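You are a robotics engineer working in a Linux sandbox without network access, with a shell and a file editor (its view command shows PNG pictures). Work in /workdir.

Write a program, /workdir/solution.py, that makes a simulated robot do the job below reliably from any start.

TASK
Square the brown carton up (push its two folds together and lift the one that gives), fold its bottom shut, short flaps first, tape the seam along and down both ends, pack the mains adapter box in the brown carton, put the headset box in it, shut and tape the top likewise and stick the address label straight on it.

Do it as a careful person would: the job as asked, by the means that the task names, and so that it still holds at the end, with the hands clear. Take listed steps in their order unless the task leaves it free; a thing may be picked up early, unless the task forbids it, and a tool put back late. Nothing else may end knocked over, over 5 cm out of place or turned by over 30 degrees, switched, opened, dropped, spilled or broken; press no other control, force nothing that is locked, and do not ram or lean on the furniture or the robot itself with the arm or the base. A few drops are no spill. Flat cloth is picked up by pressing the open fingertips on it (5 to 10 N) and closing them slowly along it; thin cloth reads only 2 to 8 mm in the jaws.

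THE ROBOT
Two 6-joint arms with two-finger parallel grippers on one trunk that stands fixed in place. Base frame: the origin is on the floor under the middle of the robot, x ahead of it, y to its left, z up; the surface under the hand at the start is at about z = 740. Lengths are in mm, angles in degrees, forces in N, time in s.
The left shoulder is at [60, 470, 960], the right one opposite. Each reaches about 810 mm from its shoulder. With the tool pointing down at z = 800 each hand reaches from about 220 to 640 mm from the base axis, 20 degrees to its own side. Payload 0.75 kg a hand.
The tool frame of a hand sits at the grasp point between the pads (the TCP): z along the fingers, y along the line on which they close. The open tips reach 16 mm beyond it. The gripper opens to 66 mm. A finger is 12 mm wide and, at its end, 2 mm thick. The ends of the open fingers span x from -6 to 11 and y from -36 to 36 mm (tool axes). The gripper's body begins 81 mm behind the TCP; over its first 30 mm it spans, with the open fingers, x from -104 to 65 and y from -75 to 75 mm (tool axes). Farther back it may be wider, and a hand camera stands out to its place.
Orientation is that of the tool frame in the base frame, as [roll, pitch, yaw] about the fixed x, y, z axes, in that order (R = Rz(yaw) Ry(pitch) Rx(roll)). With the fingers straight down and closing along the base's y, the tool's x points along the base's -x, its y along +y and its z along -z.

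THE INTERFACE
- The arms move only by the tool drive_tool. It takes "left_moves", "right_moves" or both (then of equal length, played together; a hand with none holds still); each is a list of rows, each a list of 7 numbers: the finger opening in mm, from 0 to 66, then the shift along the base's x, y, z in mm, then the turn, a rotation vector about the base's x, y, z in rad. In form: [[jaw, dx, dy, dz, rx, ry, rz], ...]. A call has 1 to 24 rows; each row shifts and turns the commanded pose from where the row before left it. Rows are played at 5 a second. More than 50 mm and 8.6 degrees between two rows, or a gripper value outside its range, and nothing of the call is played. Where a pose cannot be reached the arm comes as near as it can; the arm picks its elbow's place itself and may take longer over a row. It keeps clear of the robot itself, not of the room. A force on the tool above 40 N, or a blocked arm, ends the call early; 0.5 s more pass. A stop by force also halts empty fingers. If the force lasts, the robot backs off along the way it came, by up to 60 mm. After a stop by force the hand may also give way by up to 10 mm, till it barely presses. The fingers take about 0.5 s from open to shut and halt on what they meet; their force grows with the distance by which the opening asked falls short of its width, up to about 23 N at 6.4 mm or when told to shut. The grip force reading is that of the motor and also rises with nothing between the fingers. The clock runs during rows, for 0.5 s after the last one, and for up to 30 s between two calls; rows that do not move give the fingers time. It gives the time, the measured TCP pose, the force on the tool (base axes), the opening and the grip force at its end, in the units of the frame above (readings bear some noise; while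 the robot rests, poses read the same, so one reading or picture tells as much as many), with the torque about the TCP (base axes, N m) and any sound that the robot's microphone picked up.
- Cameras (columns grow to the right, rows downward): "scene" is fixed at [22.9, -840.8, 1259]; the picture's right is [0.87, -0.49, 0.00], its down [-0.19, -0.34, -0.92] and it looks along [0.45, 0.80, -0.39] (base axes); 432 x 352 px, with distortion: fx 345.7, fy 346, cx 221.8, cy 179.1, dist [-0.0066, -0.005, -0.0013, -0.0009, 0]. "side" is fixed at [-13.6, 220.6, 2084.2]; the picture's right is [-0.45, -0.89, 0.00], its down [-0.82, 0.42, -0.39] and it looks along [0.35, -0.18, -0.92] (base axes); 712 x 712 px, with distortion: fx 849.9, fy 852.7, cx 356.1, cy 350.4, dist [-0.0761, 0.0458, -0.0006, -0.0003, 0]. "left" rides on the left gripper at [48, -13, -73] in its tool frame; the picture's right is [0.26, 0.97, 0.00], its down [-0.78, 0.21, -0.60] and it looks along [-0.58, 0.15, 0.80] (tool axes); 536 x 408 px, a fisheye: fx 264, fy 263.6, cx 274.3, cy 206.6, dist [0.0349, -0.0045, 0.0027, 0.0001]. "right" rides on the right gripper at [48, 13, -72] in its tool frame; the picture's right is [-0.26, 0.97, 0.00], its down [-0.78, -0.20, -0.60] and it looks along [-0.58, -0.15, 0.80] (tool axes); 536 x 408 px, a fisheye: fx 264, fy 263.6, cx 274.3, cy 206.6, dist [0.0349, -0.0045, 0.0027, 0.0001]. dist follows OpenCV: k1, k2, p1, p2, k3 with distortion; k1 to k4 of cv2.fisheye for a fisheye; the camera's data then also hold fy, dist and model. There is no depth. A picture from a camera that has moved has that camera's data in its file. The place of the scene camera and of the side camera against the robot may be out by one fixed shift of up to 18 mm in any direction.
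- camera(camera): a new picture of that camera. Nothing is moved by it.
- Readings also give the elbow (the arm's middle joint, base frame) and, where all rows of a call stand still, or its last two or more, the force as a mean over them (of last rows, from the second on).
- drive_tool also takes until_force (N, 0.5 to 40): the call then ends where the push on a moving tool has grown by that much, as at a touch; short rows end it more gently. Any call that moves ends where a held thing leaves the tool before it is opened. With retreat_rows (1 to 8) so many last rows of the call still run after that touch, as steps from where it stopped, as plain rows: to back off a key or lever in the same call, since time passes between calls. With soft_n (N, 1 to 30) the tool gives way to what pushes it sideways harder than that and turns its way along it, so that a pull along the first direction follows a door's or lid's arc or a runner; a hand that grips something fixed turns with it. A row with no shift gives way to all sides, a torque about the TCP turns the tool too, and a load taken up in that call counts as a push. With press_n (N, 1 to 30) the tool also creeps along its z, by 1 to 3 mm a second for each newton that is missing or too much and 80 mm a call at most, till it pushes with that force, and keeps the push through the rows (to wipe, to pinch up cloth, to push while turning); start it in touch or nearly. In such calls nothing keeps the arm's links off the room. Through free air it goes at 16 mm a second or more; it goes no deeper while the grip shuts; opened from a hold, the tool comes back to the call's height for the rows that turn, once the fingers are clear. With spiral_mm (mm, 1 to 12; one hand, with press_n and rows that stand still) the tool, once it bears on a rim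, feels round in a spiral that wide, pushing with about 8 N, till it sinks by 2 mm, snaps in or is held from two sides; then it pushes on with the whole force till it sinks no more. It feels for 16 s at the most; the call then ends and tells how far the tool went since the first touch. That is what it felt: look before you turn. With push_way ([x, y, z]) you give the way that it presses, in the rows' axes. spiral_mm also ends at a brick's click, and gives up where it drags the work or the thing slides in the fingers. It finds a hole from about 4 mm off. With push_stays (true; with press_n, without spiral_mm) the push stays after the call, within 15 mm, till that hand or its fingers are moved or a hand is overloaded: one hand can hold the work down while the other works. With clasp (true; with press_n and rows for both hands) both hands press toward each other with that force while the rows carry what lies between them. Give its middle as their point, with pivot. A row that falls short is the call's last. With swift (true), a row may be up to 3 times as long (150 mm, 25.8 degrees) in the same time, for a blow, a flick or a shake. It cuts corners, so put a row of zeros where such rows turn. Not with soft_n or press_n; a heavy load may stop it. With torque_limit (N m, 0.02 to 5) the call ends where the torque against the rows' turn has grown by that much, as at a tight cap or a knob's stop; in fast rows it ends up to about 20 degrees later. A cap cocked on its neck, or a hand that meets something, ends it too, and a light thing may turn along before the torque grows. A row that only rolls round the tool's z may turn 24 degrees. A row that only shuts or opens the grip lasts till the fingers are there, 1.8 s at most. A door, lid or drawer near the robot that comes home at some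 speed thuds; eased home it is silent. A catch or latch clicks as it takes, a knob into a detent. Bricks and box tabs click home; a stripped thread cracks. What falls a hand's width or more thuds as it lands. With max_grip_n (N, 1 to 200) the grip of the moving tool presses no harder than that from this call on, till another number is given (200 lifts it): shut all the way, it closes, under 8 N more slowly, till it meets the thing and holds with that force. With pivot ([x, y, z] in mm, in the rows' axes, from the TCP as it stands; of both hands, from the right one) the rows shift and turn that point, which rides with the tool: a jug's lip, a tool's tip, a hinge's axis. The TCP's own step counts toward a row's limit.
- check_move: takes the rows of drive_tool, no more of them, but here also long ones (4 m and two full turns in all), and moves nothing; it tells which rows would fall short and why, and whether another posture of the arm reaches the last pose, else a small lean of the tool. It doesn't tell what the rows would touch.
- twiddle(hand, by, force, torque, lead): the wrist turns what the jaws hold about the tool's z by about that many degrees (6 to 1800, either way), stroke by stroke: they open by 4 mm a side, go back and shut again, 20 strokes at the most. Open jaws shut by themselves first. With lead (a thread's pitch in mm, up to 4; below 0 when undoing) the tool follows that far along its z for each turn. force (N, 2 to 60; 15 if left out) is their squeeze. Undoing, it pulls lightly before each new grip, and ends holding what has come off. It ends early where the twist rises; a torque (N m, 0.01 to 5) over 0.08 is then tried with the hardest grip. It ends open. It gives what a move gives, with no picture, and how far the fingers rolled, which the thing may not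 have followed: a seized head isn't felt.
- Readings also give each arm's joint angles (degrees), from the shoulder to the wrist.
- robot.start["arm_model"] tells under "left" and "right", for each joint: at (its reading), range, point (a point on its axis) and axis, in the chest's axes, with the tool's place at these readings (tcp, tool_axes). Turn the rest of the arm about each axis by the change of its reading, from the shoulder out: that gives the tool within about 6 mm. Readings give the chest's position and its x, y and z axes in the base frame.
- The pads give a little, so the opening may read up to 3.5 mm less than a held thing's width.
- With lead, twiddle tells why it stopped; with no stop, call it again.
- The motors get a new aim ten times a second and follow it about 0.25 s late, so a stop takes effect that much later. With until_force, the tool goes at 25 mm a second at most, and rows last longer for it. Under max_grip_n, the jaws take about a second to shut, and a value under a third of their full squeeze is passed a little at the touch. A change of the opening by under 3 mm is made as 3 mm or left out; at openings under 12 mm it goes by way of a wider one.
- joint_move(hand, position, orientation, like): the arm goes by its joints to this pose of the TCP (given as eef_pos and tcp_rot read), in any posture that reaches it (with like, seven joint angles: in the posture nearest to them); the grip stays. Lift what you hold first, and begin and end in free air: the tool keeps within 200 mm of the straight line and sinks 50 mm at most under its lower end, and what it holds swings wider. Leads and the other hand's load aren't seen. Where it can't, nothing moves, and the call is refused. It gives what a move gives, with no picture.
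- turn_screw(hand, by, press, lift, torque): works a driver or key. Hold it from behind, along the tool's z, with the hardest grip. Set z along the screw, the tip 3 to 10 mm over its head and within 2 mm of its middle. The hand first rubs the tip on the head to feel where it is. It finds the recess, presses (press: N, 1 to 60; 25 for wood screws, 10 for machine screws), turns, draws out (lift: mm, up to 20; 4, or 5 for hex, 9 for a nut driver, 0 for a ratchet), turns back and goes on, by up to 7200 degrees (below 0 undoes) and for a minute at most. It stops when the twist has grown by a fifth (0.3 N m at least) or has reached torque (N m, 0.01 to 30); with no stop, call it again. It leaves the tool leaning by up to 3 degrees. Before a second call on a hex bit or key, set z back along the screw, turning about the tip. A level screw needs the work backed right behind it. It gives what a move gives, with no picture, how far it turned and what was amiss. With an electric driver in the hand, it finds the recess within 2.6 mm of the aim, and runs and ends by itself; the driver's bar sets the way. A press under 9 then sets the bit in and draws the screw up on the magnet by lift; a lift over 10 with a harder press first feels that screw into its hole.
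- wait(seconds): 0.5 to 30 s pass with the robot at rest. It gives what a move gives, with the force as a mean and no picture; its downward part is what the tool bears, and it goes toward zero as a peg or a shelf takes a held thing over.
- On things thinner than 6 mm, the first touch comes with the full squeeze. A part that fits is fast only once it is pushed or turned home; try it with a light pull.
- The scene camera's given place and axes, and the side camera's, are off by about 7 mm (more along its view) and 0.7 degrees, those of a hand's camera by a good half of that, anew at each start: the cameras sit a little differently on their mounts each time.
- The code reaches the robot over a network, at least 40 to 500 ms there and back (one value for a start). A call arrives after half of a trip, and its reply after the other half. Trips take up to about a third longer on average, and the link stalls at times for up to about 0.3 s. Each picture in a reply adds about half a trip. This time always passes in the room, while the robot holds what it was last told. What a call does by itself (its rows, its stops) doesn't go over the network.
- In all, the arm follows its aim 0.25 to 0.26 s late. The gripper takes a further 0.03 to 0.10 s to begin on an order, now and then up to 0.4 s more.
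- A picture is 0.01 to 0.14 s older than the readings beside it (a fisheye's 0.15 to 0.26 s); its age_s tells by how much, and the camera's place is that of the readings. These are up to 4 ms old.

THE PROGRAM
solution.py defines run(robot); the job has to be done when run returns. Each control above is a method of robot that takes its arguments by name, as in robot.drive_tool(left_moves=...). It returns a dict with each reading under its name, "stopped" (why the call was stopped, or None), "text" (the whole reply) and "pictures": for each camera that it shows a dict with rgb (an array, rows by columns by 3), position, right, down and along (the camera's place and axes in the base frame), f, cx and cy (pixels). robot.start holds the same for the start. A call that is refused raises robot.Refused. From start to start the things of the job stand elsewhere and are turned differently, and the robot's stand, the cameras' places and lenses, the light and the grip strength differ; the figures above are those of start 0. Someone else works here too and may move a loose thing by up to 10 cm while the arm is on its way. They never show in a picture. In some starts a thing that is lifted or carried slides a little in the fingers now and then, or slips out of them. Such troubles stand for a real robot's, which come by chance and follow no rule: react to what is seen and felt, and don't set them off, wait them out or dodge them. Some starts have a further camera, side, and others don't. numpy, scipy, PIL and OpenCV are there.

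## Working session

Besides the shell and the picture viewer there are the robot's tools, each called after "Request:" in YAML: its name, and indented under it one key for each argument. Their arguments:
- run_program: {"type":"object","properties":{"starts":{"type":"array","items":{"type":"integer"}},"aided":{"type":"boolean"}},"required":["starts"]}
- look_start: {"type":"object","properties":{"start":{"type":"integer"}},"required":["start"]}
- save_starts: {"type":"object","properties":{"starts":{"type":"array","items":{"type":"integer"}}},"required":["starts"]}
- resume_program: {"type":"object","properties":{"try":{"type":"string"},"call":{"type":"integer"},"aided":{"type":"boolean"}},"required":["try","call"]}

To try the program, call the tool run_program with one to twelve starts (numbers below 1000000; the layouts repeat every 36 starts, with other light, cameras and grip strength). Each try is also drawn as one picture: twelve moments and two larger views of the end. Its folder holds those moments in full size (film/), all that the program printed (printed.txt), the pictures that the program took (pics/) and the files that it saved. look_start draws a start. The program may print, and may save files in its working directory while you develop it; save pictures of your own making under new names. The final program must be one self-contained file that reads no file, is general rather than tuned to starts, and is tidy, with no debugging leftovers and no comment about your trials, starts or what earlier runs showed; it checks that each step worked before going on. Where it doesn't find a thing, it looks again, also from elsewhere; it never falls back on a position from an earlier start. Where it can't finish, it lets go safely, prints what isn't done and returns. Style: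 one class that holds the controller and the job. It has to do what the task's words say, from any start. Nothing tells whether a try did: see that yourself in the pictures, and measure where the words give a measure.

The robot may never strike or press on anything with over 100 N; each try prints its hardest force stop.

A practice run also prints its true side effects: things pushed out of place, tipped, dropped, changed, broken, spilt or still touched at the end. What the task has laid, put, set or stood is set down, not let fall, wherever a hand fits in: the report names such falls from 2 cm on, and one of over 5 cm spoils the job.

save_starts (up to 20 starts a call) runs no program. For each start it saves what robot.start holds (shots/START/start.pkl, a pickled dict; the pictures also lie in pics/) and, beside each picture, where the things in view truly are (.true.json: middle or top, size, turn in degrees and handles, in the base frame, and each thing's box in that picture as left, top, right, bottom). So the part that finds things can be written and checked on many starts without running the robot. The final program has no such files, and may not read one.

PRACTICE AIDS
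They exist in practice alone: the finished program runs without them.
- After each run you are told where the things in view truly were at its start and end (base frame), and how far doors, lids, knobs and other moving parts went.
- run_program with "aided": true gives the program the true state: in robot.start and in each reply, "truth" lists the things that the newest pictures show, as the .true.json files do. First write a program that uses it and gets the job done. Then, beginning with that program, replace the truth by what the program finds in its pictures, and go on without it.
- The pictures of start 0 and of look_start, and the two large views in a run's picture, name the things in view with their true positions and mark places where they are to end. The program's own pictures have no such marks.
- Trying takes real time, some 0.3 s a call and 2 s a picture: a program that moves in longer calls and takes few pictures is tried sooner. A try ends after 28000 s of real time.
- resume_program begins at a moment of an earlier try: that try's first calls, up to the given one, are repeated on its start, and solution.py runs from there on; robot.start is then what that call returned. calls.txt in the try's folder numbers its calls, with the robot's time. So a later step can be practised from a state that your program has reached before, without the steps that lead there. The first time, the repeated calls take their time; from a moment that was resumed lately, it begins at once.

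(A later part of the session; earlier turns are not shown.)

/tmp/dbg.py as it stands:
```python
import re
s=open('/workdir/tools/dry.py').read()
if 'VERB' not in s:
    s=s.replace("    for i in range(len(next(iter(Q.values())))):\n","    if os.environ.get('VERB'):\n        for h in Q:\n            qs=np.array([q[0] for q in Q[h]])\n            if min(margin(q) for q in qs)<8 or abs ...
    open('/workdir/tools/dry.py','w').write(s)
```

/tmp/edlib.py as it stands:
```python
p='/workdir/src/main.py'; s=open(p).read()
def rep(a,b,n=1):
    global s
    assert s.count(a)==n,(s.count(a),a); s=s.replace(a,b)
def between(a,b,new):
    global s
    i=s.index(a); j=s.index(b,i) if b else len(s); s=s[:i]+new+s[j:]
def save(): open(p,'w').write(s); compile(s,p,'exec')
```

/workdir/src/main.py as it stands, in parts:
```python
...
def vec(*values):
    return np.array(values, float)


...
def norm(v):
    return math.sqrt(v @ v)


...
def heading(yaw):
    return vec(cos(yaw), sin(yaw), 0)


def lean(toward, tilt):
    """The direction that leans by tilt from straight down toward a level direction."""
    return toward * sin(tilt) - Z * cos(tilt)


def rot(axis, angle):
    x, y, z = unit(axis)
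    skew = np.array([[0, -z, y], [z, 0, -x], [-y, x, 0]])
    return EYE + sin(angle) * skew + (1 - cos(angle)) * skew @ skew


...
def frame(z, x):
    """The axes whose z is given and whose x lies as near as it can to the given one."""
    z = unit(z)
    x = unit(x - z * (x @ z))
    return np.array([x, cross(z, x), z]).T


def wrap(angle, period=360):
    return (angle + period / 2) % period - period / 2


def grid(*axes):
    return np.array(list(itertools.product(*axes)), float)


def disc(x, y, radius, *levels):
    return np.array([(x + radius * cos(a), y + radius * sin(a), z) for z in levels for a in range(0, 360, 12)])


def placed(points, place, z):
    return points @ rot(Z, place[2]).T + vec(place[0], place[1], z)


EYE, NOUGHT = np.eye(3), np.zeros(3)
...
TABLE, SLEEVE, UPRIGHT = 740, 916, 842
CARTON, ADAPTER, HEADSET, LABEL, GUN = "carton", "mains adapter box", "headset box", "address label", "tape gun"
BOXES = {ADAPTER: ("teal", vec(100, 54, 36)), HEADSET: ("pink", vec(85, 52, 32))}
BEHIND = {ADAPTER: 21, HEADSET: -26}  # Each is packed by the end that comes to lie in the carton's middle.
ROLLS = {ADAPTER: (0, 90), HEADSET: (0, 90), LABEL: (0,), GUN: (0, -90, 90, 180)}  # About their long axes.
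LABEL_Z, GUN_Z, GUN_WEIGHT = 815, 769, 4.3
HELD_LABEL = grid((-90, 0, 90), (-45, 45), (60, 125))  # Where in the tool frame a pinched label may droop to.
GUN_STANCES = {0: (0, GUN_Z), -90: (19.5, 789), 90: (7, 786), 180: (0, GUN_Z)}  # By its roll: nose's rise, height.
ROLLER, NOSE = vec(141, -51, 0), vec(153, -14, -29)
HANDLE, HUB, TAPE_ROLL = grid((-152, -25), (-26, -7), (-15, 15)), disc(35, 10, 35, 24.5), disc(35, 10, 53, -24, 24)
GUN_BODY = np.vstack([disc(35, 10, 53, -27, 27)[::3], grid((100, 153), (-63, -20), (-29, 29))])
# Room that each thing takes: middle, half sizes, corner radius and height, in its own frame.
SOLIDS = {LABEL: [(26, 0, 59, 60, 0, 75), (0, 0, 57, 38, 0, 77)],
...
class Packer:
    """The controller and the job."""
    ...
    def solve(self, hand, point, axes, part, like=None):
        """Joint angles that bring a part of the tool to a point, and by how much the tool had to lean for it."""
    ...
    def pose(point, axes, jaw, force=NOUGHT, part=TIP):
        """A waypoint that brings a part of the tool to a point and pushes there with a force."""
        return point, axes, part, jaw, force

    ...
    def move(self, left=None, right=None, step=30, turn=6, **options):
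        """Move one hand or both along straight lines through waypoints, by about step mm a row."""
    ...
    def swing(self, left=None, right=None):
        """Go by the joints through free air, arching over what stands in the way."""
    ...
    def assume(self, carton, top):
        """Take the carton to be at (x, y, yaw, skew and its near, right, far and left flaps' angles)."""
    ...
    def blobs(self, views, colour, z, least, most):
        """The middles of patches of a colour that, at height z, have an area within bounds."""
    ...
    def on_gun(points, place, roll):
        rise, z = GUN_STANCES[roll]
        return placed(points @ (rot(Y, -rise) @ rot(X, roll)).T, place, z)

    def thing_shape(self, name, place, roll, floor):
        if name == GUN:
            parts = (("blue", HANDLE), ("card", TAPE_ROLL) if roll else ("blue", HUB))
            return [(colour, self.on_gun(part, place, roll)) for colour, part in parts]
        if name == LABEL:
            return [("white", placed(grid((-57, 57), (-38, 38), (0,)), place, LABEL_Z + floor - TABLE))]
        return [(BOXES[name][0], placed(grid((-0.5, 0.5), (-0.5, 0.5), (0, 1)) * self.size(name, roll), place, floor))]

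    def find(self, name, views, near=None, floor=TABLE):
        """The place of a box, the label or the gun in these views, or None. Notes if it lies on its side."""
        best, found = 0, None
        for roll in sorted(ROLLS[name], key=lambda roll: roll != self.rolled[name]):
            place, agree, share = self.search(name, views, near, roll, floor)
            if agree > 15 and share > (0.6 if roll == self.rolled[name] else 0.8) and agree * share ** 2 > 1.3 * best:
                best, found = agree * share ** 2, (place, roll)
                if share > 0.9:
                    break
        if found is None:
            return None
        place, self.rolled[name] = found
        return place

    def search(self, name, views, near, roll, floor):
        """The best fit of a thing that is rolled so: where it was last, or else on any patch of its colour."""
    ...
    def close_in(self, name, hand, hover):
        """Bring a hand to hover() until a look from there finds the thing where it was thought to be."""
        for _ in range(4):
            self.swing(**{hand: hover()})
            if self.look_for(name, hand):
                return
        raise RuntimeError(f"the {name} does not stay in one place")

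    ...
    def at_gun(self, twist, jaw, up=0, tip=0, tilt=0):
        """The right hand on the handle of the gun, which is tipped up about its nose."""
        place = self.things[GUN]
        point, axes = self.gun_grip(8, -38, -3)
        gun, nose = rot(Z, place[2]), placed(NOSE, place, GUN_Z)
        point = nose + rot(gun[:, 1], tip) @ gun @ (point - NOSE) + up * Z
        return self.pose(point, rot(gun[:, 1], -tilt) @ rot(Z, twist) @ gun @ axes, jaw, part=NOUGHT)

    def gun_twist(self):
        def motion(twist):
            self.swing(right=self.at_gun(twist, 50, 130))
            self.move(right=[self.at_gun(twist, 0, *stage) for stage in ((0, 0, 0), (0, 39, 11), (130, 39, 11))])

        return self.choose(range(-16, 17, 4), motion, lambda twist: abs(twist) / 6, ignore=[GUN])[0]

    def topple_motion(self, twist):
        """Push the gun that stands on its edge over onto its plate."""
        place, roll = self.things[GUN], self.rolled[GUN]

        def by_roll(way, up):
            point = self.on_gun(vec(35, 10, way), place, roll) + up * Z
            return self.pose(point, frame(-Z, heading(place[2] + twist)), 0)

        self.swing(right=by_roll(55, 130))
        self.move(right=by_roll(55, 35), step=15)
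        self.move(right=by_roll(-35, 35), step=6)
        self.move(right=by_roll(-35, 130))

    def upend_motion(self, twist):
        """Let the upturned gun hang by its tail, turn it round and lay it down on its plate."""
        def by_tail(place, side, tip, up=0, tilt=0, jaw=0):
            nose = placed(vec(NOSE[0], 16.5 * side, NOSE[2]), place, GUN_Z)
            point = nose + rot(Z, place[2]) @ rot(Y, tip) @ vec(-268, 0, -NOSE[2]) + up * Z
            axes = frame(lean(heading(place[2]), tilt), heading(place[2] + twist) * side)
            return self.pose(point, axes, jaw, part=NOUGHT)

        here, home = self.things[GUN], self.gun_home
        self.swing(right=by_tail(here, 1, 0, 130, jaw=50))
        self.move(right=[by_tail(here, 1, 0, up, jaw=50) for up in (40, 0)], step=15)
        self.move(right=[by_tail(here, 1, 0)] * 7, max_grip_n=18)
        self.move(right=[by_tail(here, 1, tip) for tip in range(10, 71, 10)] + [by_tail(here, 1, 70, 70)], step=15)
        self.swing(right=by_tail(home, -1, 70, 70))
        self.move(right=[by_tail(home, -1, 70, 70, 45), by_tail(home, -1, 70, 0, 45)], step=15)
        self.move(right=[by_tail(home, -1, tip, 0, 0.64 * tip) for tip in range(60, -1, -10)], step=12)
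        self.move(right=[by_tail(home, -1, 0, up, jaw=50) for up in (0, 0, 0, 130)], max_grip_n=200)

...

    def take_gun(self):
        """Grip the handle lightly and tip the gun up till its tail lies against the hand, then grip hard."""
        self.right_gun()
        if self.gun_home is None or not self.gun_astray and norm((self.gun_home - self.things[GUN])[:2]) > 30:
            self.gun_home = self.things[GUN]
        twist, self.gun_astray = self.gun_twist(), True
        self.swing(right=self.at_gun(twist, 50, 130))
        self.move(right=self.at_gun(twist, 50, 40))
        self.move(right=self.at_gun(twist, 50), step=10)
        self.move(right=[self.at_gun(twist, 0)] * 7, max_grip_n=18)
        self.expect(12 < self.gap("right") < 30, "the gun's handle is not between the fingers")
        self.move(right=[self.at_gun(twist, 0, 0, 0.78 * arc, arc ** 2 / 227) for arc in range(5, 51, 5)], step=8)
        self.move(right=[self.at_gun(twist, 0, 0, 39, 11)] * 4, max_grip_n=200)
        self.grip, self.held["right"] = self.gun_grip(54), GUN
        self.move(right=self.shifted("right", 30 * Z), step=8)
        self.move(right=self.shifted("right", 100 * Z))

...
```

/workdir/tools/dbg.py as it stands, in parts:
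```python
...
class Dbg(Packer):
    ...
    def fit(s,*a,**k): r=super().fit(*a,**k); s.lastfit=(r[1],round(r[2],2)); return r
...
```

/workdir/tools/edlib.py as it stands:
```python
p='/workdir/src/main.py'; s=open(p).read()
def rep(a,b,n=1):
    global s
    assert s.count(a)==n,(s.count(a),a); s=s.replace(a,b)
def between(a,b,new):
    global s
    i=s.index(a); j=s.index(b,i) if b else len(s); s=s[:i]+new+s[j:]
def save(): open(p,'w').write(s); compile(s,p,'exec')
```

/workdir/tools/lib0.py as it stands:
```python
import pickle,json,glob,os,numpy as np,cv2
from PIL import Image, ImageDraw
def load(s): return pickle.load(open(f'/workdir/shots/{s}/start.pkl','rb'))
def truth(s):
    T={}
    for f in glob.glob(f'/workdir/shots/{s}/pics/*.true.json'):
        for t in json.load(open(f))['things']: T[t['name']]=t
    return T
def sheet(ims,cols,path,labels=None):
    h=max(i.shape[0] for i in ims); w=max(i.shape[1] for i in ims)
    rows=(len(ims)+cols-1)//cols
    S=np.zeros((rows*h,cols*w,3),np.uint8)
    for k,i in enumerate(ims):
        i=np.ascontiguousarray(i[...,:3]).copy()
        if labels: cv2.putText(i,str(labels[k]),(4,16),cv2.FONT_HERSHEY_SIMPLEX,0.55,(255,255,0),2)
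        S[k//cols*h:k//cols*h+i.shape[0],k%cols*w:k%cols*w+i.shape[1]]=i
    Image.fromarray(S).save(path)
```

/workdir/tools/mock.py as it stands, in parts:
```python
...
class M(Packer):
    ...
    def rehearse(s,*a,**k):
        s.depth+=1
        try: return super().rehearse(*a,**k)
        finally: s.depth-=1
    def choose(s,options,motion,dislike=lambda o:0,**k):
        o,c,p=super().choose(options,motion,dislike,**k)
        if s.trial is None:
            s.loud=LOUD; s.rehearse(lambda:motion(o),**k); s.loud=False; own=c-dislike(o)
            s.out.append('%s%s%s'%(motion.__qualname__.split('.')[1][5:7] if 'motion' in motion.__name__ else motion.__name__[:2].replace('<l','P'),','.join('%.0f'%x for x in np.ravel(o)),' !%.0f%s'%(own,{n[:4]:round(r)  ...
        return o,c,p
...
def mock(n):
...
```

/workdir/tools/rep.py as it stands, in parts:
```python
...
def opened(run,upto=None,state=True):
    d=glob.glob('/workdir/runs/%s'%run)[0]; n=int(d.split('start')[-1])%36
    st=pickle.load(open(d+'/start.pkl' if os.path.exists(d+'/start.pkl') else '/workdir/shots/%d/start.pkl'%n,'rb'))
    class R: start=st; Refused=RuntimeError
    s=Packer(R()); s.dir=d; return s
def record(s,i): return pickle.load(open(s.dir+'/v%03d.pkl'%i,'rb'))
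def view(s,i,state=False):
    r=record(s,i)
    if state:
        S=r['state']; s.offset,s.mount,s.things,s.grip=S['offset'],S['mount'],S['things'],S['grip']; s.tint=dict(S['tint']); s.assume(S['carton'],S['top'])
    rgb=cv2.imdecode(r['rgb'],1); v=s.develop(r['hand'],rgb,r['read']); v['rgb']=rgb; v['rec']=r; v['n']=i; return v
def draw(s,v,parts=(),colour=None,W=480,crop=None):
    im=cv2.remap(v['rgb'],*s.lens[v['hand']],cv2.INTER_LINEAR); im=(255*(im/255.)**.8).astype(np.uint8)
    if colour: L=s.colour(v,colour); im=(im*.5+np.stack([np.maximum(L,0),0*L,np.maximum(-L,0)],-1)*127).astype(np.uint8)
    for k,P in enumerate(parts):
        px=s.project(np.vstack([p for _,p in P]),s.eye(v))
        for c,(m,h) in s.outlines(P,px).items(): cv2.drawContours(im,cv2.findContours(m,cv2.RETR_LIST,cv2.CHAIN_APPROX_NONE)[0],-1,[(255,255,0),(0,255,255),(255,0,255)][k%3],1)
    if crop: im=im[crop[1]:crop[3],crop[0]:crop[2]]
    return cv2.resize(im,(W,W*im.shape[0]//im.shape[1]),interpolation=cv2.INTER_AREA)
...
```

```bash
cd /workdir; for n in 0 3 12 17 24 28; do echo == $n; grep "STATE\|edge\|FAIL\|find tape" runs/099_start$n/log.txt | cut -c1-200 | awk '/find tape/{k++; if(k>3) next} !/find tape/{k=0} {print}'; done
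```

```text
== 0
  28 find tape gun [ 515.6 -509.4   -0.4] err [-1.3 -0.2  0.3] (332, 0.96)
  39 find tape gun [ 515.6 -509.9   -1. ] err [-1.3 -0.7 -0.2] (80, 0.95)
  39 FAIL flip RuntimeError("there is no way within the arms' reach") [('choose', 438), ('expect', 367)]
  39 STATE fail rolled 0 {'centre': [516.0, -510.0, 769.0], 'yaw': -1.0, 'tilt': 0, 'handles': [[423.0, -526.0, 769.0]], 't': 39.2}
  51 find tape gun [ 515.3 -511.6   -1.4] err [-1.6 -2.5 -0.6] (53, 0.98)
  54 find tape gun [ 515.3 -509.4   -0.9] err [-1.6 -0.3 -0.1] (82, 0.95)
  54 STATE righted rolled 0 {'centre': [516.0, -510.0, 769.0], 'yaw': -1.0, 'tilt': 0, 'handles': [[423.0, -526.0, 769.0]], 't': 53.7}
  56 find tape gun [ 516.2 -510.    -0.9] err [-0.7 -0.8 -0.1] (80, 0.96)
  74 edge -88 [15.  0.]
 113 find tape gun None err None (9, 0.09)
 121 find tape gun None err None (10, 0.15)
 121 STATE dropped rolled 0 {'centre': [522.0, -533.0, 827.0], 'yaw': 53.0, 'tilt': 90, 'handles': [[493.0, -572.0, 908.0]], 't': 121.2}
 130 find tape gun None err None (11, 0.11)
 138 find tape gun None err None (19, 0.25)
 142 find tape gun None err None (21, 0.25)
 156 FAIL back RuntimeError('the tape gun is not to be seen') [('right_gun', 1174), ('close_in', 869), ('look_for', 863)]
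 156 STATE fail rolled 0 {'centre': [466.0, -606.0, 796.0], 'yaw': 52.0, 'tilt': 90, 'handles': [[408.0, -681.0, 793.0]], 't': 156.2}
== 3
  32 find tape gun [ 589.5 -474.4   -5.9] err [-0.9 -0.8 -0.4] (109, 0.59)
  44 find tape gun [ 588.7 -476.9   -6.5] err [-1.8 -3.3 -0.9] (95, 0.95)
  44 FAIL flip RuntimeError("there is no way within the arms' reach") [('choose', 438), ('expect', 367)]
  44 STATE fail rolled 0 {'centre': [590.0, -476.0, 769.0], 'yaw': -6.0, 'tilt': 0, 'handles': [[495.0, -483.0, 769.0]], 't': 43.8}
  68 find tape gun [ 588.2 -477.7   -6.6] err [-2.2 -4.2 -1.1] (60, 1.0)
  83 find tape gun [ 588.4 -477.1   -6.4] err [-2.  -3.5 -0.9] (96, 0.95)
  83 STATE righted rolled 0 {'centre': [590.0, -476.0, 769.0], 'yaw': -6.0, 'tilt': 0, 'handles': [[495.0, -483.0, 769.0]], 't': 82.7}
  86 find tape gun [ 588.4 -476.2   -6.3] err [-2.  -2.7 -0.8] (96, 0.95)
 105 edge -88 [15.  0.]
 118 FAIL edge RuntimeError('the right arm cannot reach [ 549. -489.  922.]') [('swing', 335), ('solve', 201)]
 118 STATE fail rolled 0 {'centre': [594.0, -462.0, 828.0], 'yaw': -13.0, 'tilt': 90, 'handles': [[548.0, -452.0, 910.0]], 't': 117.6}
 132 find tape gun None err None (0, 0.0)
 140 find tape gun None err None (11, 0.19)
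 145 find tape gun None err None (4, 0.11)
 160 FAIL back RuntimeError('the tape gun is not to be seen') [('right_gun', 1174), ('close_in', 869), ('look_for', 863)]
 160 STATE fail rolled 0 {'centre': [657.0, -504.0, 827.0], 'yaw': 7.0, 'tilt': 90, 'handles': [[608.0, -511.0, 908.0]], 't': 160.2}
== 12
  30 find tape gun [ 441.7 -648.1   -7. ] err [-1.3  0.2  0.1] (241, 0.59)
  61 find tape gun [ 441.8 -649.2   -7.8] err [-1.2 -1.  -0.8] (86, 0.95)
 105 find tape gun None err None (30, 0.4)
 113 STATE flipped rolled 0 {'centre': [460.0, -676.0, 767.0], 'yaw': -6.0, 'tilt': 176, 'handles': [[369.0, -649.0, 761.0]], 't': 113.2}
 122 find tape gun None err None (33, 0.4)
 129 find tape gun None err None (2, 0.04)
 135 find tape gun None err None (6, 0.13)
 148 FAIL back RuntimeError('the tape gun is not to be seen') [('right_gun', 1174), ('close_in', 869), ('look_for', 863)]
 148 STATE fail rolled 0 {'centre': [460.0, -676.0, 767.0], 'yaw': -6.0, 'tilt': 176, 'handles': [[369.0, -649.0, 761.0]], 't': 148.1}
== 17
  34 find tape gun [ 392.7 -419.2    9.3] err [ 0.8 -1.5  0.3] (288, 0.95)
  44 find tape gun [ 393.2 -419.     9.1] err [ 1.3 -1.2  0. ] (80, 0.94)
  44 FAIL flip RuntimeError("there is no way within the arms' reach") [('choose', 438), ('expect', 367)]
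  44 STATE fail rolled 0 {'centre': [400.0, -411.0, 769.0], 'yaw': 10.0, 'tilt': 0, 'handles': [[311.0, -444.0, 769.0]], 't': 44.4}
  59 find tape gun [ 392.5 -420.8    8.6] err [ 0.6 -3.  -0.5] (60, 1.0)
  62 find tape gun [ 392.5 -418.9    9.1] err [ 0.6 -1.1  0.1] (81, 0.94)
  62 STATE righted rolled 0 {'centre': [400.0, -411.0, 769.0], 'yaw': 10.0, 'tilt': 0, 'handles': [[311.0, -444.0, 769.0]], 't': 62.4}
  66 find tape gun [ 392.9 -419.2    9.1] err [ 1.  -1.4  0. ] (79, 0.93)
  86 edge -88 [15.  0.]
 108 FAIL edge RuntimeError('a move was cut short (right hand out of reach, approached as far as the arm can)') [('move', 308), ('play', 272)]
 108 STATE fail rolled 0 {'centre': [388.0, -412.0, 808.0], 'yaw': 9.0, 'tilt': 90, 'handles': [[298.0, -427.0, 836.0]], 't': 108.5}
 137 find tape gun None err None (23, 0.2)
 146 find tape gun None err None (12, 0.2)
 151 find tape gun None err None (8, 0.13)
 166 FAIL back RuntimeError('the tape gun is not to be seen') [('right_gun', 1174), ('close_in', 869), ('look_for', 863)]
 166 STATE fail rolled 0 {'centre': [337.0, -420.0, 789.0], 'yaw': 10.0, 'tilt': 90, 'handles': [[245.0, -436.0, 772.0]], 't': 166.1}
== 24
  28 find tape gun [ 405.9 -460.4   10.9] err [ 1.  -0.8  0.4] (254, 0.98)
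  39 find tape gun [ 406.4 -460.1   10.3] err [ 1.6 -0.5 -0.2] (86, 0.95)
  39 FAIL flip RuntimeError("there is no way within the arms' reach") [('choose', 438), ('expect', 367)]
  39 STATE fail rolled 0 {'centre': [400.0, -461.0, 769.0], 'yaw': 10.0, 'tilt': 0, 'handles': [[311.0, -494.0, 769.0]], 't': 39.0}
  51 find tape gun [ 406.2 -462.2   10. ] err [ 1.4 -2.6 -0.6] (60, 1.0)
  53 find tape gun [ 405.7 -460.3   10.3] err [ 0.8 -0.7 -0.2] (87, 0.94)
  53 STATE righted rolled 0 {'centre': [400.0, -461.0, 769.0], 'yaw': 10.0, 'tilt': 0, 'handles': [[311.0, -494.0, 769.0]], 't': 53.4}
  56 find tape gun [ 406.2 -460.4   10.3] err [ 1.4 -0.8 -0.2] (86, 0.95)
  74 edge -88 [ 15. -20.]
 112 find tape gun None err None (8, 0.09)
 120 find tape gun None err None (9, 0.13)
 120 STATE dropped rolled 0 {'centre': [415.0, -500.0, 827.0], 'yaw': 40.0, 'tilt': 90, 'handles': [[378.0, -531.0, 908.0]], 't': 120.0}
 128 find tape gun None err None (5, 0.05)
 136 find tape gun None err None (26, 0.32)
 140 find tape gun None err None (21, 0.26)
 153 FAIL back RuntimeError('the tape gun is not to be seen') [('right_gun', 1174), ('close_in', 869), ('look_for', 863)]
 153 STATE fail rolled 0 {'centre': [328.0, -573.0, 789.0], 'yaw': 40.0, 'tilt': 90, 'handles': [[257.0, -633.0, 772.0]], 't': 153.1}
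== 28
  28 find tape gun [ 526.7 -606.7    7.8] err [0.5 0.4 0.6] (332, 0.94)
  39 find tape gun [ 527.3 -606.5    6.9] err [ 1.1  0.6 -0.2] (88, 0.95)
  81 find tape gun None err None (29, 0.38)
  89 STATE flipped rolled 0 {'centre': [543.0, -633.0, 767.0], 'yaw': 8.0, 'tilt': 176, 'handles': [[448.0, -629.0, 761.0]], 't': 88.8}
  97 find tape gun None err None (31, 0.39)
 104 find tape gun None err None (1, 0.03)
 110 find tape gun None err None (54, 0.7)
 234 STATE righted rolled 0 {'centre': [532.0, -598.0, 769.0], 'yaw': 8.0, 'tilt': 0, 'handles': [[442.0, -629.0, 769.0]], 't': 234.3}
 237 find tape gun [ 529.6 -607.1    7.2] err [1.4 0.  0. ] (89, 0.95)
 254 edge -88 [15.  0.]
 292 find tape gun None err None (4, 0.04)
 298 find tape gun None err None (11, 0.22)
 298 STATE dropped rolled 0 {'centre': [580.0, -593.0, 827.0], 'yaw': 18.0, 'tilt': 90, 'handles': [[534.0, -609.0, 908.0]], 't': 298.4}
 306 find tape gun None err None (0, 0.0)
 313 find tape gun None err None (10, 0.2)
 318 find tape gun None err None (8, 0.24)
 332 FAIL back RuntimeError('the tape gun is not to be seen') [('right_gun', 1174), ('close_in', 869), ('look_for', 863)]
 332 STATE fail rolled 0 {'centre': [580.0, -590.0, 827.0], 'yaw': 14.0, 'tilt': 90, 'handles': [[533.0, -602.0, 908.0]], 't': 331.7}
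```

```bash
cd /workdir; cat > /tmp/t3.py <<'E'
import sys; sys.path.insert(0,'/workdir/tools')
from rep import *
ims=[]
for n in (0,3,12,17,24,28):
    s=opened('099_start%d'%n); got=[]
    for f in sorted(glob.glob(s.dir+'/v*.pkl')):
        i=int(f[-7:-4]); r=record(s,i); g=r['T'].get('blue tape gun')
        if r['hand']=='right' and g and g['tilt']>20 and 'measure_grip' not in r['by'] and g['t']>r['t']-1: got.append(i)
    print(n,got)
    for i in got[-7:][:2] if n!=12 else got[:2]:
        v=view(s,i,True); ims.append(draw(s,v,W=400,crop=(110,20,610,420)))
cv2.imwrite('/tmp/a.png',np.vstack([np.hstack(ims[i:i+4]) for i in(0,4,8)])[...,::-1])
E
python3 /tmp/t3.py | cut -c1-420
```

```text
0 [18, 19, 20, 21, 22, 25]
3 [18, 19, 20, 21, 23]
12 [14, 15, 16, 17, 19, 21]
17 [18, 19, 20, 21, 22, 23]
24 [18, 19, 20, 21, 22, 23, 25]
28 [14, 15, 16, 17, 20, 21, 24, 25, 28, 29, 30, 31, 36, 37, 38, 39, 40, 41, 43]
```

View /tmp/a.png

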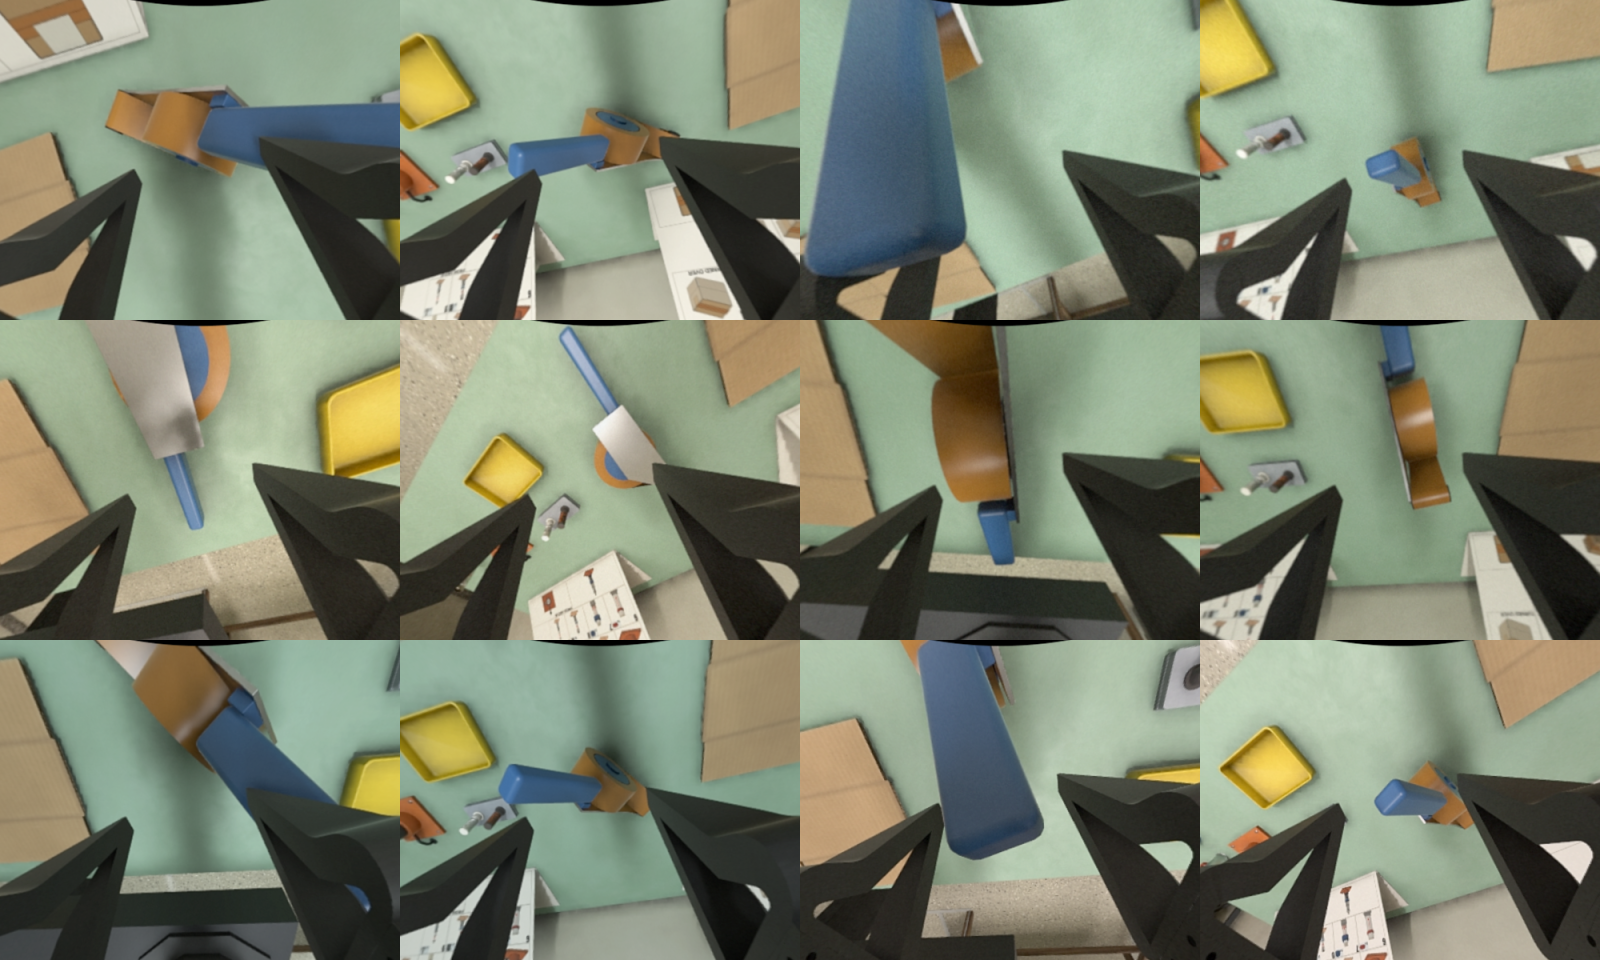

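```bash
cd /workdir; cat > /tmp/t4.py <<'E'
import sys; sys.path.insert(0,'/workdir/tools')
from rep import *
ims=[]
for run,i,roll in (('099_start17',18,-90),('099_start17',19,-90),('099_start17',20,-90),('097_start192',77,-90),('097_start192',78,-90),('097_start192',79,-90),('099_start12',14,180),('099_start12',15,180),('099_start28',14,180),('099_start28',15,180),('099_start28',20,180),('099_start28',21,180)):
    s=opened(run); v=view(s,i,True); g=v['rec']['T']['blue tape gun']; p=vec(*g['centre'][:2],g['yaw'])
    f=s.fit([v],lambda q:s.thing_shape(GUN,q,roll,TABLE),p,vec(20,20,12)); print(run,i,p,f,[s.search(GUN,[v],s.things[GUN],r,TABLE)[1:] for r in(0,-90,90,180)],s.blobs([v],'blue',772,1500,8000))
    a=draw(s,v,[s.thing_shape(GUN,f[0],roll,TABLE)],'card',W=400,crop=(110,0,610,400)); b=draw(s,v,[],'blue',W=400,crop=(110,0,610,400)); a[b[...,0].astype(int)-b[...,2]>40]=(0,255,255); ims.append(a)
cv2.imwrite('/tmp/a.png',np.vstack([np.hstack(ims[i:i+4]) for i in(0,4,8)])[...,::-1])
E
python3 /tmp/t4.py | sed 's/np.float64//g; s/array//g; s/\(\.[0-9][0-9]\)[0-9]*/\1/g' | cut -c1-300
```

```text
099_start17 18 [ 337. -420.   10.] (([ 329.2, -425.6,    9.6]), 50, 0.71) [(12, 0.29), (50, 0.71), (43, 0.53), (23, 0.19)] [([ 251.3, -437.5])]
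099_start17 19 [ 337. -420.   10.] (([ 327.4, -426.2,    9.9]), 38, 0.61) [(9, 0.3), (38, 0.60), (37, 0.59), (13, 0.21)] [([ 275.7, -437.2])]
099_start17 20 [ 337. -420.   10.] (([ 327.5, -425.6,    9.1]), 38, 0.60) [(0, 0), (26, 0.34), (20, 0.25), (12, 0.18)] [([ 284.4, -442.4])]
097_start192 77 [ 410. -657.   16.] (([ 393.7, -660.5,   15.7]), 67, 0.73) [(5, 0.21), (69, 0.75), (53, 0.53), (28, 0.23)] [([ 316.7, -682.8])]
097_start192 78 [ 410. -657.   16.] (([ 394.1, -661. ,   14.2]), 50, 0.56) [(5, 0.13), (56, 0.62), (51, 0.59), (23, 0.29)] [([ 307.3, -683.8])]
097_start192 79 [ 410. -657.   16.] (([ 390.7, -656.3,   14. ]), 48, 0.62) [(21, 0.38), (11, 0.14), (14, 0.18), (17, 0.23)] [([ 343.2, -690.8]), ([ 429.1, -647.7])]
099_start12 14 [ 460. -676.   -6.] (([ 442.3, -681.1,   -7. ]), 53, 0.57) [(10, 0.16), (4, 0.03), (4, 0.03), (30, 0.4)] [([ 356.2, -653.3])]
099_start12 15 [ 460. -676.   -6.] (([ 444. , -681.1,   -7.9]), 53, 0.68) [(5, 0.20), (13, 0.15), (2, 0.06), (2, 0.06)] [([ 343.5, -650.2])]
099_start28 14 [ 543. -633.    8.] (([ 538.6, -640.9,    6.9]), 50, 0.57) [(11, 0.16), (13, 0.15), (14, 0.18), (29, 0.37)] [([ 448. , -634.8])]
099_start28 15 [ 543. -633.    8.] (([ 538.9, -640.4,    6.2]), 52, 0.69) [(4, 0.14), (15, 0.28), (14, 0.22), (36, 0.59)] [([ 438.1, -634.6])]
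099_start28 20 [ 543. -633.    8.] (([ 537.3, -639.6,    6. ]), 65, 0.75) [(5, 0.11), (10, 0.10), (10, 0.10), (65, 0.75)] [([ 436.3, -634.9])]
099_start28 21 [ 543. -633.    8.] (([ 537.3, -638.9,    6.2]), 37, 0.77) [(11, 0.21), (16, 0.32), (11, 0.28), (37, 0.77)] [([ 434.9, -634.1])]
```

View /tmp/a.png

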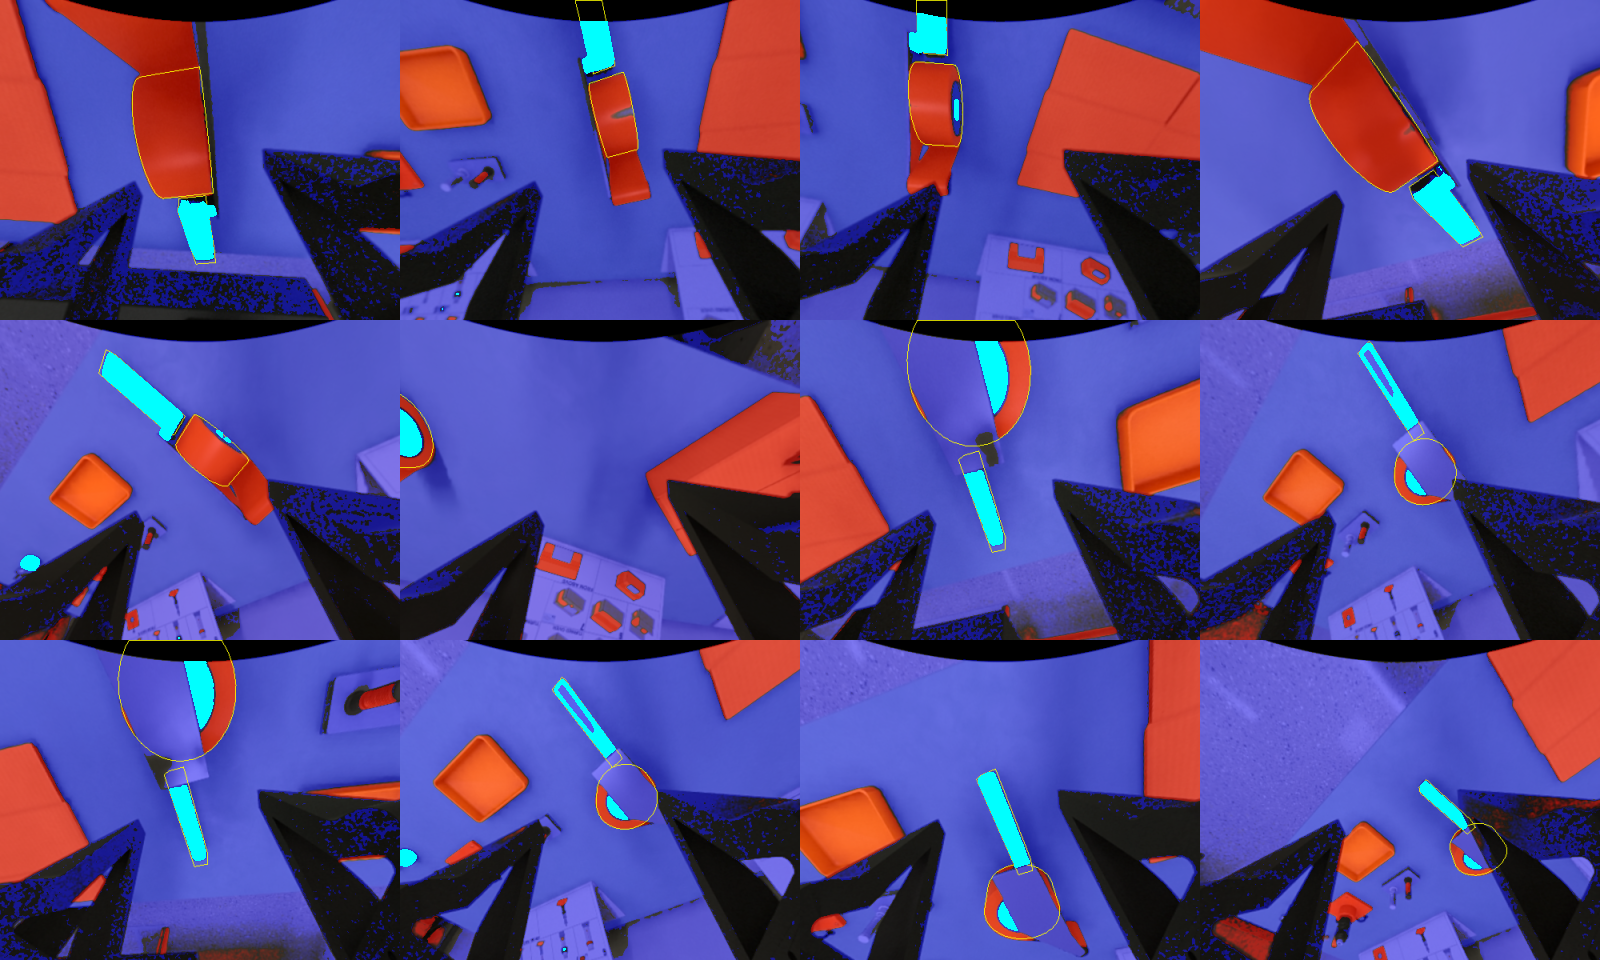

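```bash
cd /workdir; cat > /tmp/t5.py <<'E'
import sys; sys.path.insert(0,'/workdir/tools')
from mock import *
class N(M):
    def imagine(s,hand,w,like):
        try: q,sl=s.solve(hand,*w[:3],like); s.tr.append('%s%s'%(q[3:].round().astype(int).tolist(),'!%d'%sl if sl else ''))
        except RuntimeError: s.tr.append('X')
        Packer.imagine(s,hand,w,like)
for n in map(int,sys.argv[1:]):
    s=mock(n); s.__class__=N; s.assume(None,None); s.gun_home=s.things[GUN].copy(); s.things[GUN]=s.things[GUN]+(0,-40,0)
    for tw in (0,180):
        s.tr=[]; c=s.rehearse(lambda:s.upend_motion(tw),ignore=[GUN])[0]; print(n,s.gun_home,tw,round(c,1),len(s.tr),' '.join(s.tr[:1]+s.tr[-3:]).replace(', ',','))
E
python3 /tmp/t5.py 0 3 17 24 12 28
```

```text
0 [ 470. -478.   10.] 0 0 32 [0,57,160] [0,31,-18] [0,31,-18] [0,57,-18]
0 [ 470. -478.   10.] 180 0 32 [0,57,-20] [0,31,162] [0,31,162] [0,57,162]
3 [ 590. -476.   -6.] 0 inf 1 X X
3 [ 590. -476.   -6.] 180 inf 18 [0,64,4] [0,95,3]!7 [0,83,2]!20 X
17 [ 400. -411.   10.] 0 inf 11 [0,56,174] [0,23,174] [0,23,174] X
17 [ 400. -411.   10.] 180 inf 19 [0,56,-6] [0,83,-3] [0,97,-3] X
24 [ 406. -454.   10.] 0 23.1 32 [0,56,163] [0,24,-15] [0,24,-15] [0,56,-15]
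24 [ 406. -454.   10.] 180 22.6 32 [0,56,-17] [0,24,165] [0,24,165] [0,56,165]
12 [ 457. -643.   -6.] 0 5.0 32 [0,59,153] [0,34,-26] [0,34,-26] [0,58,-26]
12 [ 457. -643.   -6.] 180 5.0 32 [0,59,-27] [0,34,154] [0,34,154] [0,58,154]
28 [ 526. -546.   10.] 0 14.0 32 [0,61,151] [0,39,-28] [0,39,-28] [0,61,-28]
28 [ 526. -546.   10.] 180 14.0 32 [0,61,-29] [0,39,152] [0,39,152] [0,61,152]
```

```bash
cd /workdir; cat > /tmp/e2.py <<'E'
import sys; sys.path.insert(0,'/workdir/tools')
from edlib import *
between('    def upend_motion(self, twist):','    def take_gun(self):','''    def upend_motion(self, option):
        """Let the upturned gun hang by its tail, turn it round and lay it down on its plate."""
        def by_tail(place, side, tip, up=0, back=0, tilt=0, jaw=0):
            nose = placed(vec(NOSE[0] - back, 16.5 * side, NOSE[2]), place, GUN_Z)
            point = nose + rot(Z, place[2]) @ rot(Y, tip) @ vec(-268, 0, -NOSE[2]) + up * Z
            axes = frame(lean(heading(place[2]), tilt), heading(place[2] + option[0]) * side)
            return self.pose(point, axes, jaw, part=NOUGHT)

        here, there = self.things[GUN], self.gun_home + option[1:]
        self.swing(right=by_tail(here, 1, 0, 130, jaw=50))
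        self.move(right=[by_tail(here, 1, 0, up, jaw=50) for up in (40, -5)], step=15)
        self.move(right=[by_tail(here, 1, 0, -5)] * 7, max_grip_n=18)
        self.move(right=[by_tail(here, 1, tip, 0, 2 * tip) for tip in range(10, 71, 10)], step=15)
        self.move(right=by_tail(here, 1, 70, 60, 140), step=15)
        self.swing(right=by_tail(there, -1, 70, 60, 140))
        self.move(right=[by_tail(there, -1, 70, up, 0, 45) for up in (60, 0)], step=15)
        self.move(right=[by_tail(there, -1, tip, 0, 0, 0.64 * tip) for tip in range(60, -1, -10)], step=12)
        self.move(right=[by_tail(there, -1, 0, up, jaw=50) for up in (0, 0, 0, 130)], max_grip_n=200)
        if self.trial is None:
            self.things[GUN] = there

    def right_gun(self):
        """Hover over the gun, having brought it to lie on its plate if it has fallen otherwise."""
        for _ in range(4):
            self.close_in(GUN, "right", lambda: self.at_gun(self.gun_twist(), 66, 130))
            if self.rolled[GUN] == 0:
                return
            if self.rolled[GUN] == 180:
                motion, options = self.upend_motion, grid((0, 180), (0, 40, -40), (0,), (0, 20, -20))
            else:
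                motion, options = self.topple_motion, grid((0, 180))
            motion(self.choose(options, motion, lambda option: norm(option[1:]) / 10, ignore=[GUN])[0])
            self.rolled[GUN] = 0
        raise RuntimeError("the tape gun does not lie on its plate")

''')
rep('''    def topple_motion(self, twist):''','''    def topple_motion(self, option):''')
rep('''frame(-Z, heading(place[2] + twist)), 0)''','''frame(-Z, heading(place[2] + option[0])), 0)''')
rep('''            parts = (("blue", HANDLE), ("card", TAPE_ROLL) if roll else ("blue", HUB))
            return [(colour, self.on_gun(part, place, roll)) for colour, part in parts]
''','''            return [(colour, self.on_gun(part, place, roll)) for colour, part in GUN_STANCES[roll][2]]
''')
rep('''        rise, z = GUN_STANCES[roll]
''','''        rise, z, _ = GUN_STANCES[roll]
''')
rep('''GUN_STANCES = {0: (0, GUN_Z), -90: (19.5, 789), 90: (7, 786), 180: (0, GUN_Z)}  # By its roll: nose's rise, height.
''','')
rep('''GUN_BODY = np.vstack(''','''# For each way that the gun may lie, rolled about its length: how its nose rises, its height and what shows of it.
GUN_STANCES = {0: (0, GUN_Z, [("blue", HANDLE), ("blue", HUB)]),
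               -90: (19.5, 789, [("blue", HANDLE), ("card", TAPE_ROLL)]),
               90: (7, 786, [("blue", HANDLE), ("card", TAPE_ROLL)]),
               180: (3, 767, [("blue", np.minimum(HANDLE, (-45, 0, 15))), ("blue", HUB[HUB[:, 1] > 20] * (1, 1, -1))])}
GUN_BODY = np.vstack(''')
rep('''ROLLS = {ADAPTER: (0, 90), HEADSET: (0, 90), LABEL: (0,), GUN: (0, -90, 90, 180)}  # About their long axes.
''','')
rep('''GUN_BODY = np.vstack([disc(35, 10, 53, -27, 27)[::3], grid((100, 153), (-63, -20), (-29, 29))])
''','''ROLLS = {ADAPTER: (0, 90), HEADSET: (0, 90), LABEL: (0,), GUN: tuple(GUN_STANCES)}
GUN_BODY = np.vstack([disc(35, 10, 53, -27, 27)[::3], grid((100, 153), (-63, -20), (-29, 29))])
''')
between('    def find(self, name, views','        if found is None:','''    def find(self, name, views, near=None, floor=TABLE):
        """The place of a box, the label or the gun in these views, or None. Notes how it is rolled."""
        best, found = 0, None
        rolls = (0,) if name == GUN and not self.gun_astray else ROLLS[name]
        for roll in sorted(rolls, key=lambda roll: roll != self.rolled[name]):
            place, agree, share = self.search(name, views, near, roll, floor)
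            least = (30, 0.5) if name == GUN and roll else (15, 0.6 if roll in (0, self.rolled[name]) else 0.8)
            if agree > least[0] and share > least[1] and agree * share ** 2 > 1.3 * best:
                best, found = agree * share ** 2, (place, roll)
                if share > 0.9:
                    break
''')
save()
E
python3 /tmp/e2.py
cat > /tmp/t5.py <<'E'
import sys; sys.path.insert(0,'/workdir/tools')
from mock import *
for n in range(36):
    s=mock(n); s.__class__=Packer; s.assume(None,None); s.gun_home=s.things[GUN].copy(); out=[]
    for b in BOXES: s.things.pop(b,None)
    for d in((0,-40,0),(-40,-70,20),(20,60,-25)):
        s.things[GUN]=s.gun_home+d
        try: o,c,_=s.choose(grid((0, 180), (0, 40, -40), (0,), (0, 20, -20)),s.upend_motion,lambda o:norm(o[1:])/10,ignore=[GUN]); out.append('%d'%c)
        except RuntimeError: out.append('X')
        s.rolled[GUN]=-90
        try: o,c,_=s.choose(grid((0, 180)),s.topple_motion,lambda o:norm(o[1:])/10,ignore=[GUN]); out.append('t%d'%c)
        except RuntimeError: out.append('tX')
        try: s.gun_twist()
        except RuntimeError: out.append('hX')
    print(n,s.gun_home,*out,end=' | ')
E
python3 /tmp/t5.py; cat > /tmp/t6.py <<'E'
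import sys; sys.path.insert(0,'/workdir/tools')
from rep import *
for run in ('099_start17','099_start12','099_start28','099_start24','099_start0','097_start192'):
    s=opened(run); s.gun_astray=True; out=[]
    for f in sorted(glob.glob(s.dir+'/v*.pkl'))[8 if '099' in run else 74:][:(36 if '099' in run else 9)]:
        i=int(f[-7:-4]); r=record(s,i); g=r['T'].get('blue tape gun')
        if r['hand']!='right' or not g or 'measure_grip' in r['by'] or g['t']<r['t']-1: continue
        v=view(s,i,True); s.rolled[GUN]=0; p=s.find(GUN,[v],s.things.get(GUN))
        out.append('%d:t%d/z%d>%s'%(i,g['tilt'],g['centre'][2],'-' if p is None else '%d(%.0f,%.0f)'%(s.rolled[GUN],norm(p[:2]-g['centre'][:2]),wrap(p[2]-g['yaw']))))
    print(run,*out)
E
python3 /tmp/t6.py
```

```text
0 [ 470. -478.   10.] 0 t0 0 t0 0 t0 | 1 [ 422. -438.   10.] 2 t0 0 t0 0 t0 | 2 [ 404. -627.  -10.] 0 t0 0 t0 0 t0 | 3 [ 590. -476.   -6.] 2 t2 0 t0 2 t11 | 4 [ 472. -314.   10.] 1 t0 0 t0 0 t0 | 5 [ 446. -434.   10.] 1 t0 0 t0 0 t0 | 6 [ 440. -382.   10.] 2 t0 0 t0 0 t0 | 7 [ 488. -550.   10.] 0 t0 0 t0 0 t0 | 8 [ 434. -426.   10.] 2 t0 0 t0 0 t0 | 9 [ 509. -589.    8.] 0 t0 0 t0 0 t0 | 10 [ 486. -538.   10.] 0 t0 0 t0 0 t0 | 11 [ 522. -554.   10.] 0 t0 0 t0 0 t0 | 12 [ 457. -643.   -6.] 0 t0 0 t0 0 t0 | 13 [ 484. -542.   10.] 0 t0 0 t0 0 t0 | 14 [ 392. -618.  -15.] 0 t0 0 t0 0 t0 | 15 [ 478. -378.   10.] 2 t0 0 t0 0 t0 | 16 [ 453. -348.   14.] 2 t0 0 t0 0 t0 | 17 [ 400. -411.   10.] 2 t0 29 t0 0 t0 | 18 [ 520. -414.   10.] 2 t0 0 t0 0 t0 | 19 [ 472. -482.   10.] 0 t0 0 t0 0 t0 | 20 [ 416. -470.   10.] 0 t0 0 t0 0 t0 | 21 [ 416. -486.   10.] 0 t0 0 t0 0 t0 | 22 [ 492. -560.   24.] 0 t0 0 t0 0 t0 | 23 [ 474. -550.   10.] 0 t0 0 t0 0 t0 | 24 [ 406. -454.   10.] 2 t0 2 t0 0 t0 | 25 [ 463. -541.   20.] 0 t0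 0 t0 0 t0 | 26 [ 528. -490.   10.] 0 t0 0 t0 0 t0 | 27 [ 406. -398.   10.] 2 t0 11 t0 0 t0 | 28 [ 526. -546.   10.] 0 t0 0 t0 0 t0 | 29 [ 470. -474.   10.] 0 t0 0 t0 0 t0 | 30 [ 432. -434.   10.] 1 t0 0 t0 0 t0 | 31 [ 568. -346.   10.] 2 t0 0 t0 3 t12 | 32 [ 470. -434.   10.] 1 t0 0 t0 0 t0 | 33 [ 476. -482.   10.] 0 t0 0 t0 0 t0 | 34 [ 538. -498.   10.] 0 t0 0 t0 0 t0 | 35 [ 416. -414.   10.] 2 t0 2 t0 0 t0 | 099_start17 10:t0/z769>- 12:t0/z769>180(222,176) 13:t0/z769>0(11,-1) 14:t0/z769>0(12,-1) 15:t0/z769>0(11,-1) 16:t0/z769>0(11,-1) 18:t90/z789>-90(10,-0) 19:t90/z789>-90(11,-0) 20:t90/z789>- 21:t90/z789>- 22:t90/z789>- 23:t90/z789>-
099_start12 10:t0/z769>- 12:t0/z769>-90(11,16) 13:t0/z769>0(16,-2) 14:t176/z767>180(16,-1) 15:t176/z767>180(18,-1) 16:t176/z767>180(17,-1) 17:t176/z767>180(17,-1) 19:t176/z767>- 21:t176/z767>180(17,-1)
099_start28 10:t0/z769>- 12:t0/z769>- 13:t0/z769>0(9,-1) 14:t176/z767>180(7,-1) 15:t176/z767>180(9,-1) 16:t176/z767>180(7,-1) 17:t176/z767>180(8,-1) 20:t176/z767>180(9,-1) 21:t176/z767>180(7,-1) 24:t176/z767>180(9,-1) 25:t176/z767>180(7,-1) 28:t176/z767>- 29:t176/z767>- 30:t176/z767>180(8,-1) 31:t176/z767>180(9,-1) 33:t0/z769>0(9,-1) 34:t0/z769>0(9,-1) 36:t90/z827>- 37:t90/z827>- 38:t90/z827>- 39:t90/z827>- 40:t90/z827>- 41:t90/z827>- 43:t90/z827>-
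099_start24 10:t0/z769>- 12:t0/z769>90(228,173) 13:t0/z769>0(6,0) 14:t0/z769>0(6,-0) 15:t0/z769>0(6,0) 16:t0/z769>0(6,0) 18:t90/z827>- 19:t90/z827>- 20:t90/z789>- 21:t90/z789>-90(9,-0) 22:t90/z789>- 23:t90/z789>- 25:t90/z789>-90(7,-1)
099_start0 13:t0/z769>0(0,-0) 14:t0/z769>0(2,-0) 15:t0/z769>0(1,0) 16:t0/z769>0(0,0) 18:t90/z826>- 19:t90/z827>- 20:t90/z796>- 21:t90/z796>-90(1,2) 22:t90/z796>-90(4,8) 25:t90/z796>-90(1,4)
097_start192 77:t90/z789>-90(17,-0) 78:t90/z789>-90(18,-2) 79:t90/z789>- 80:t90/z789>- 82:t90/z789>-90(18,-2)
```

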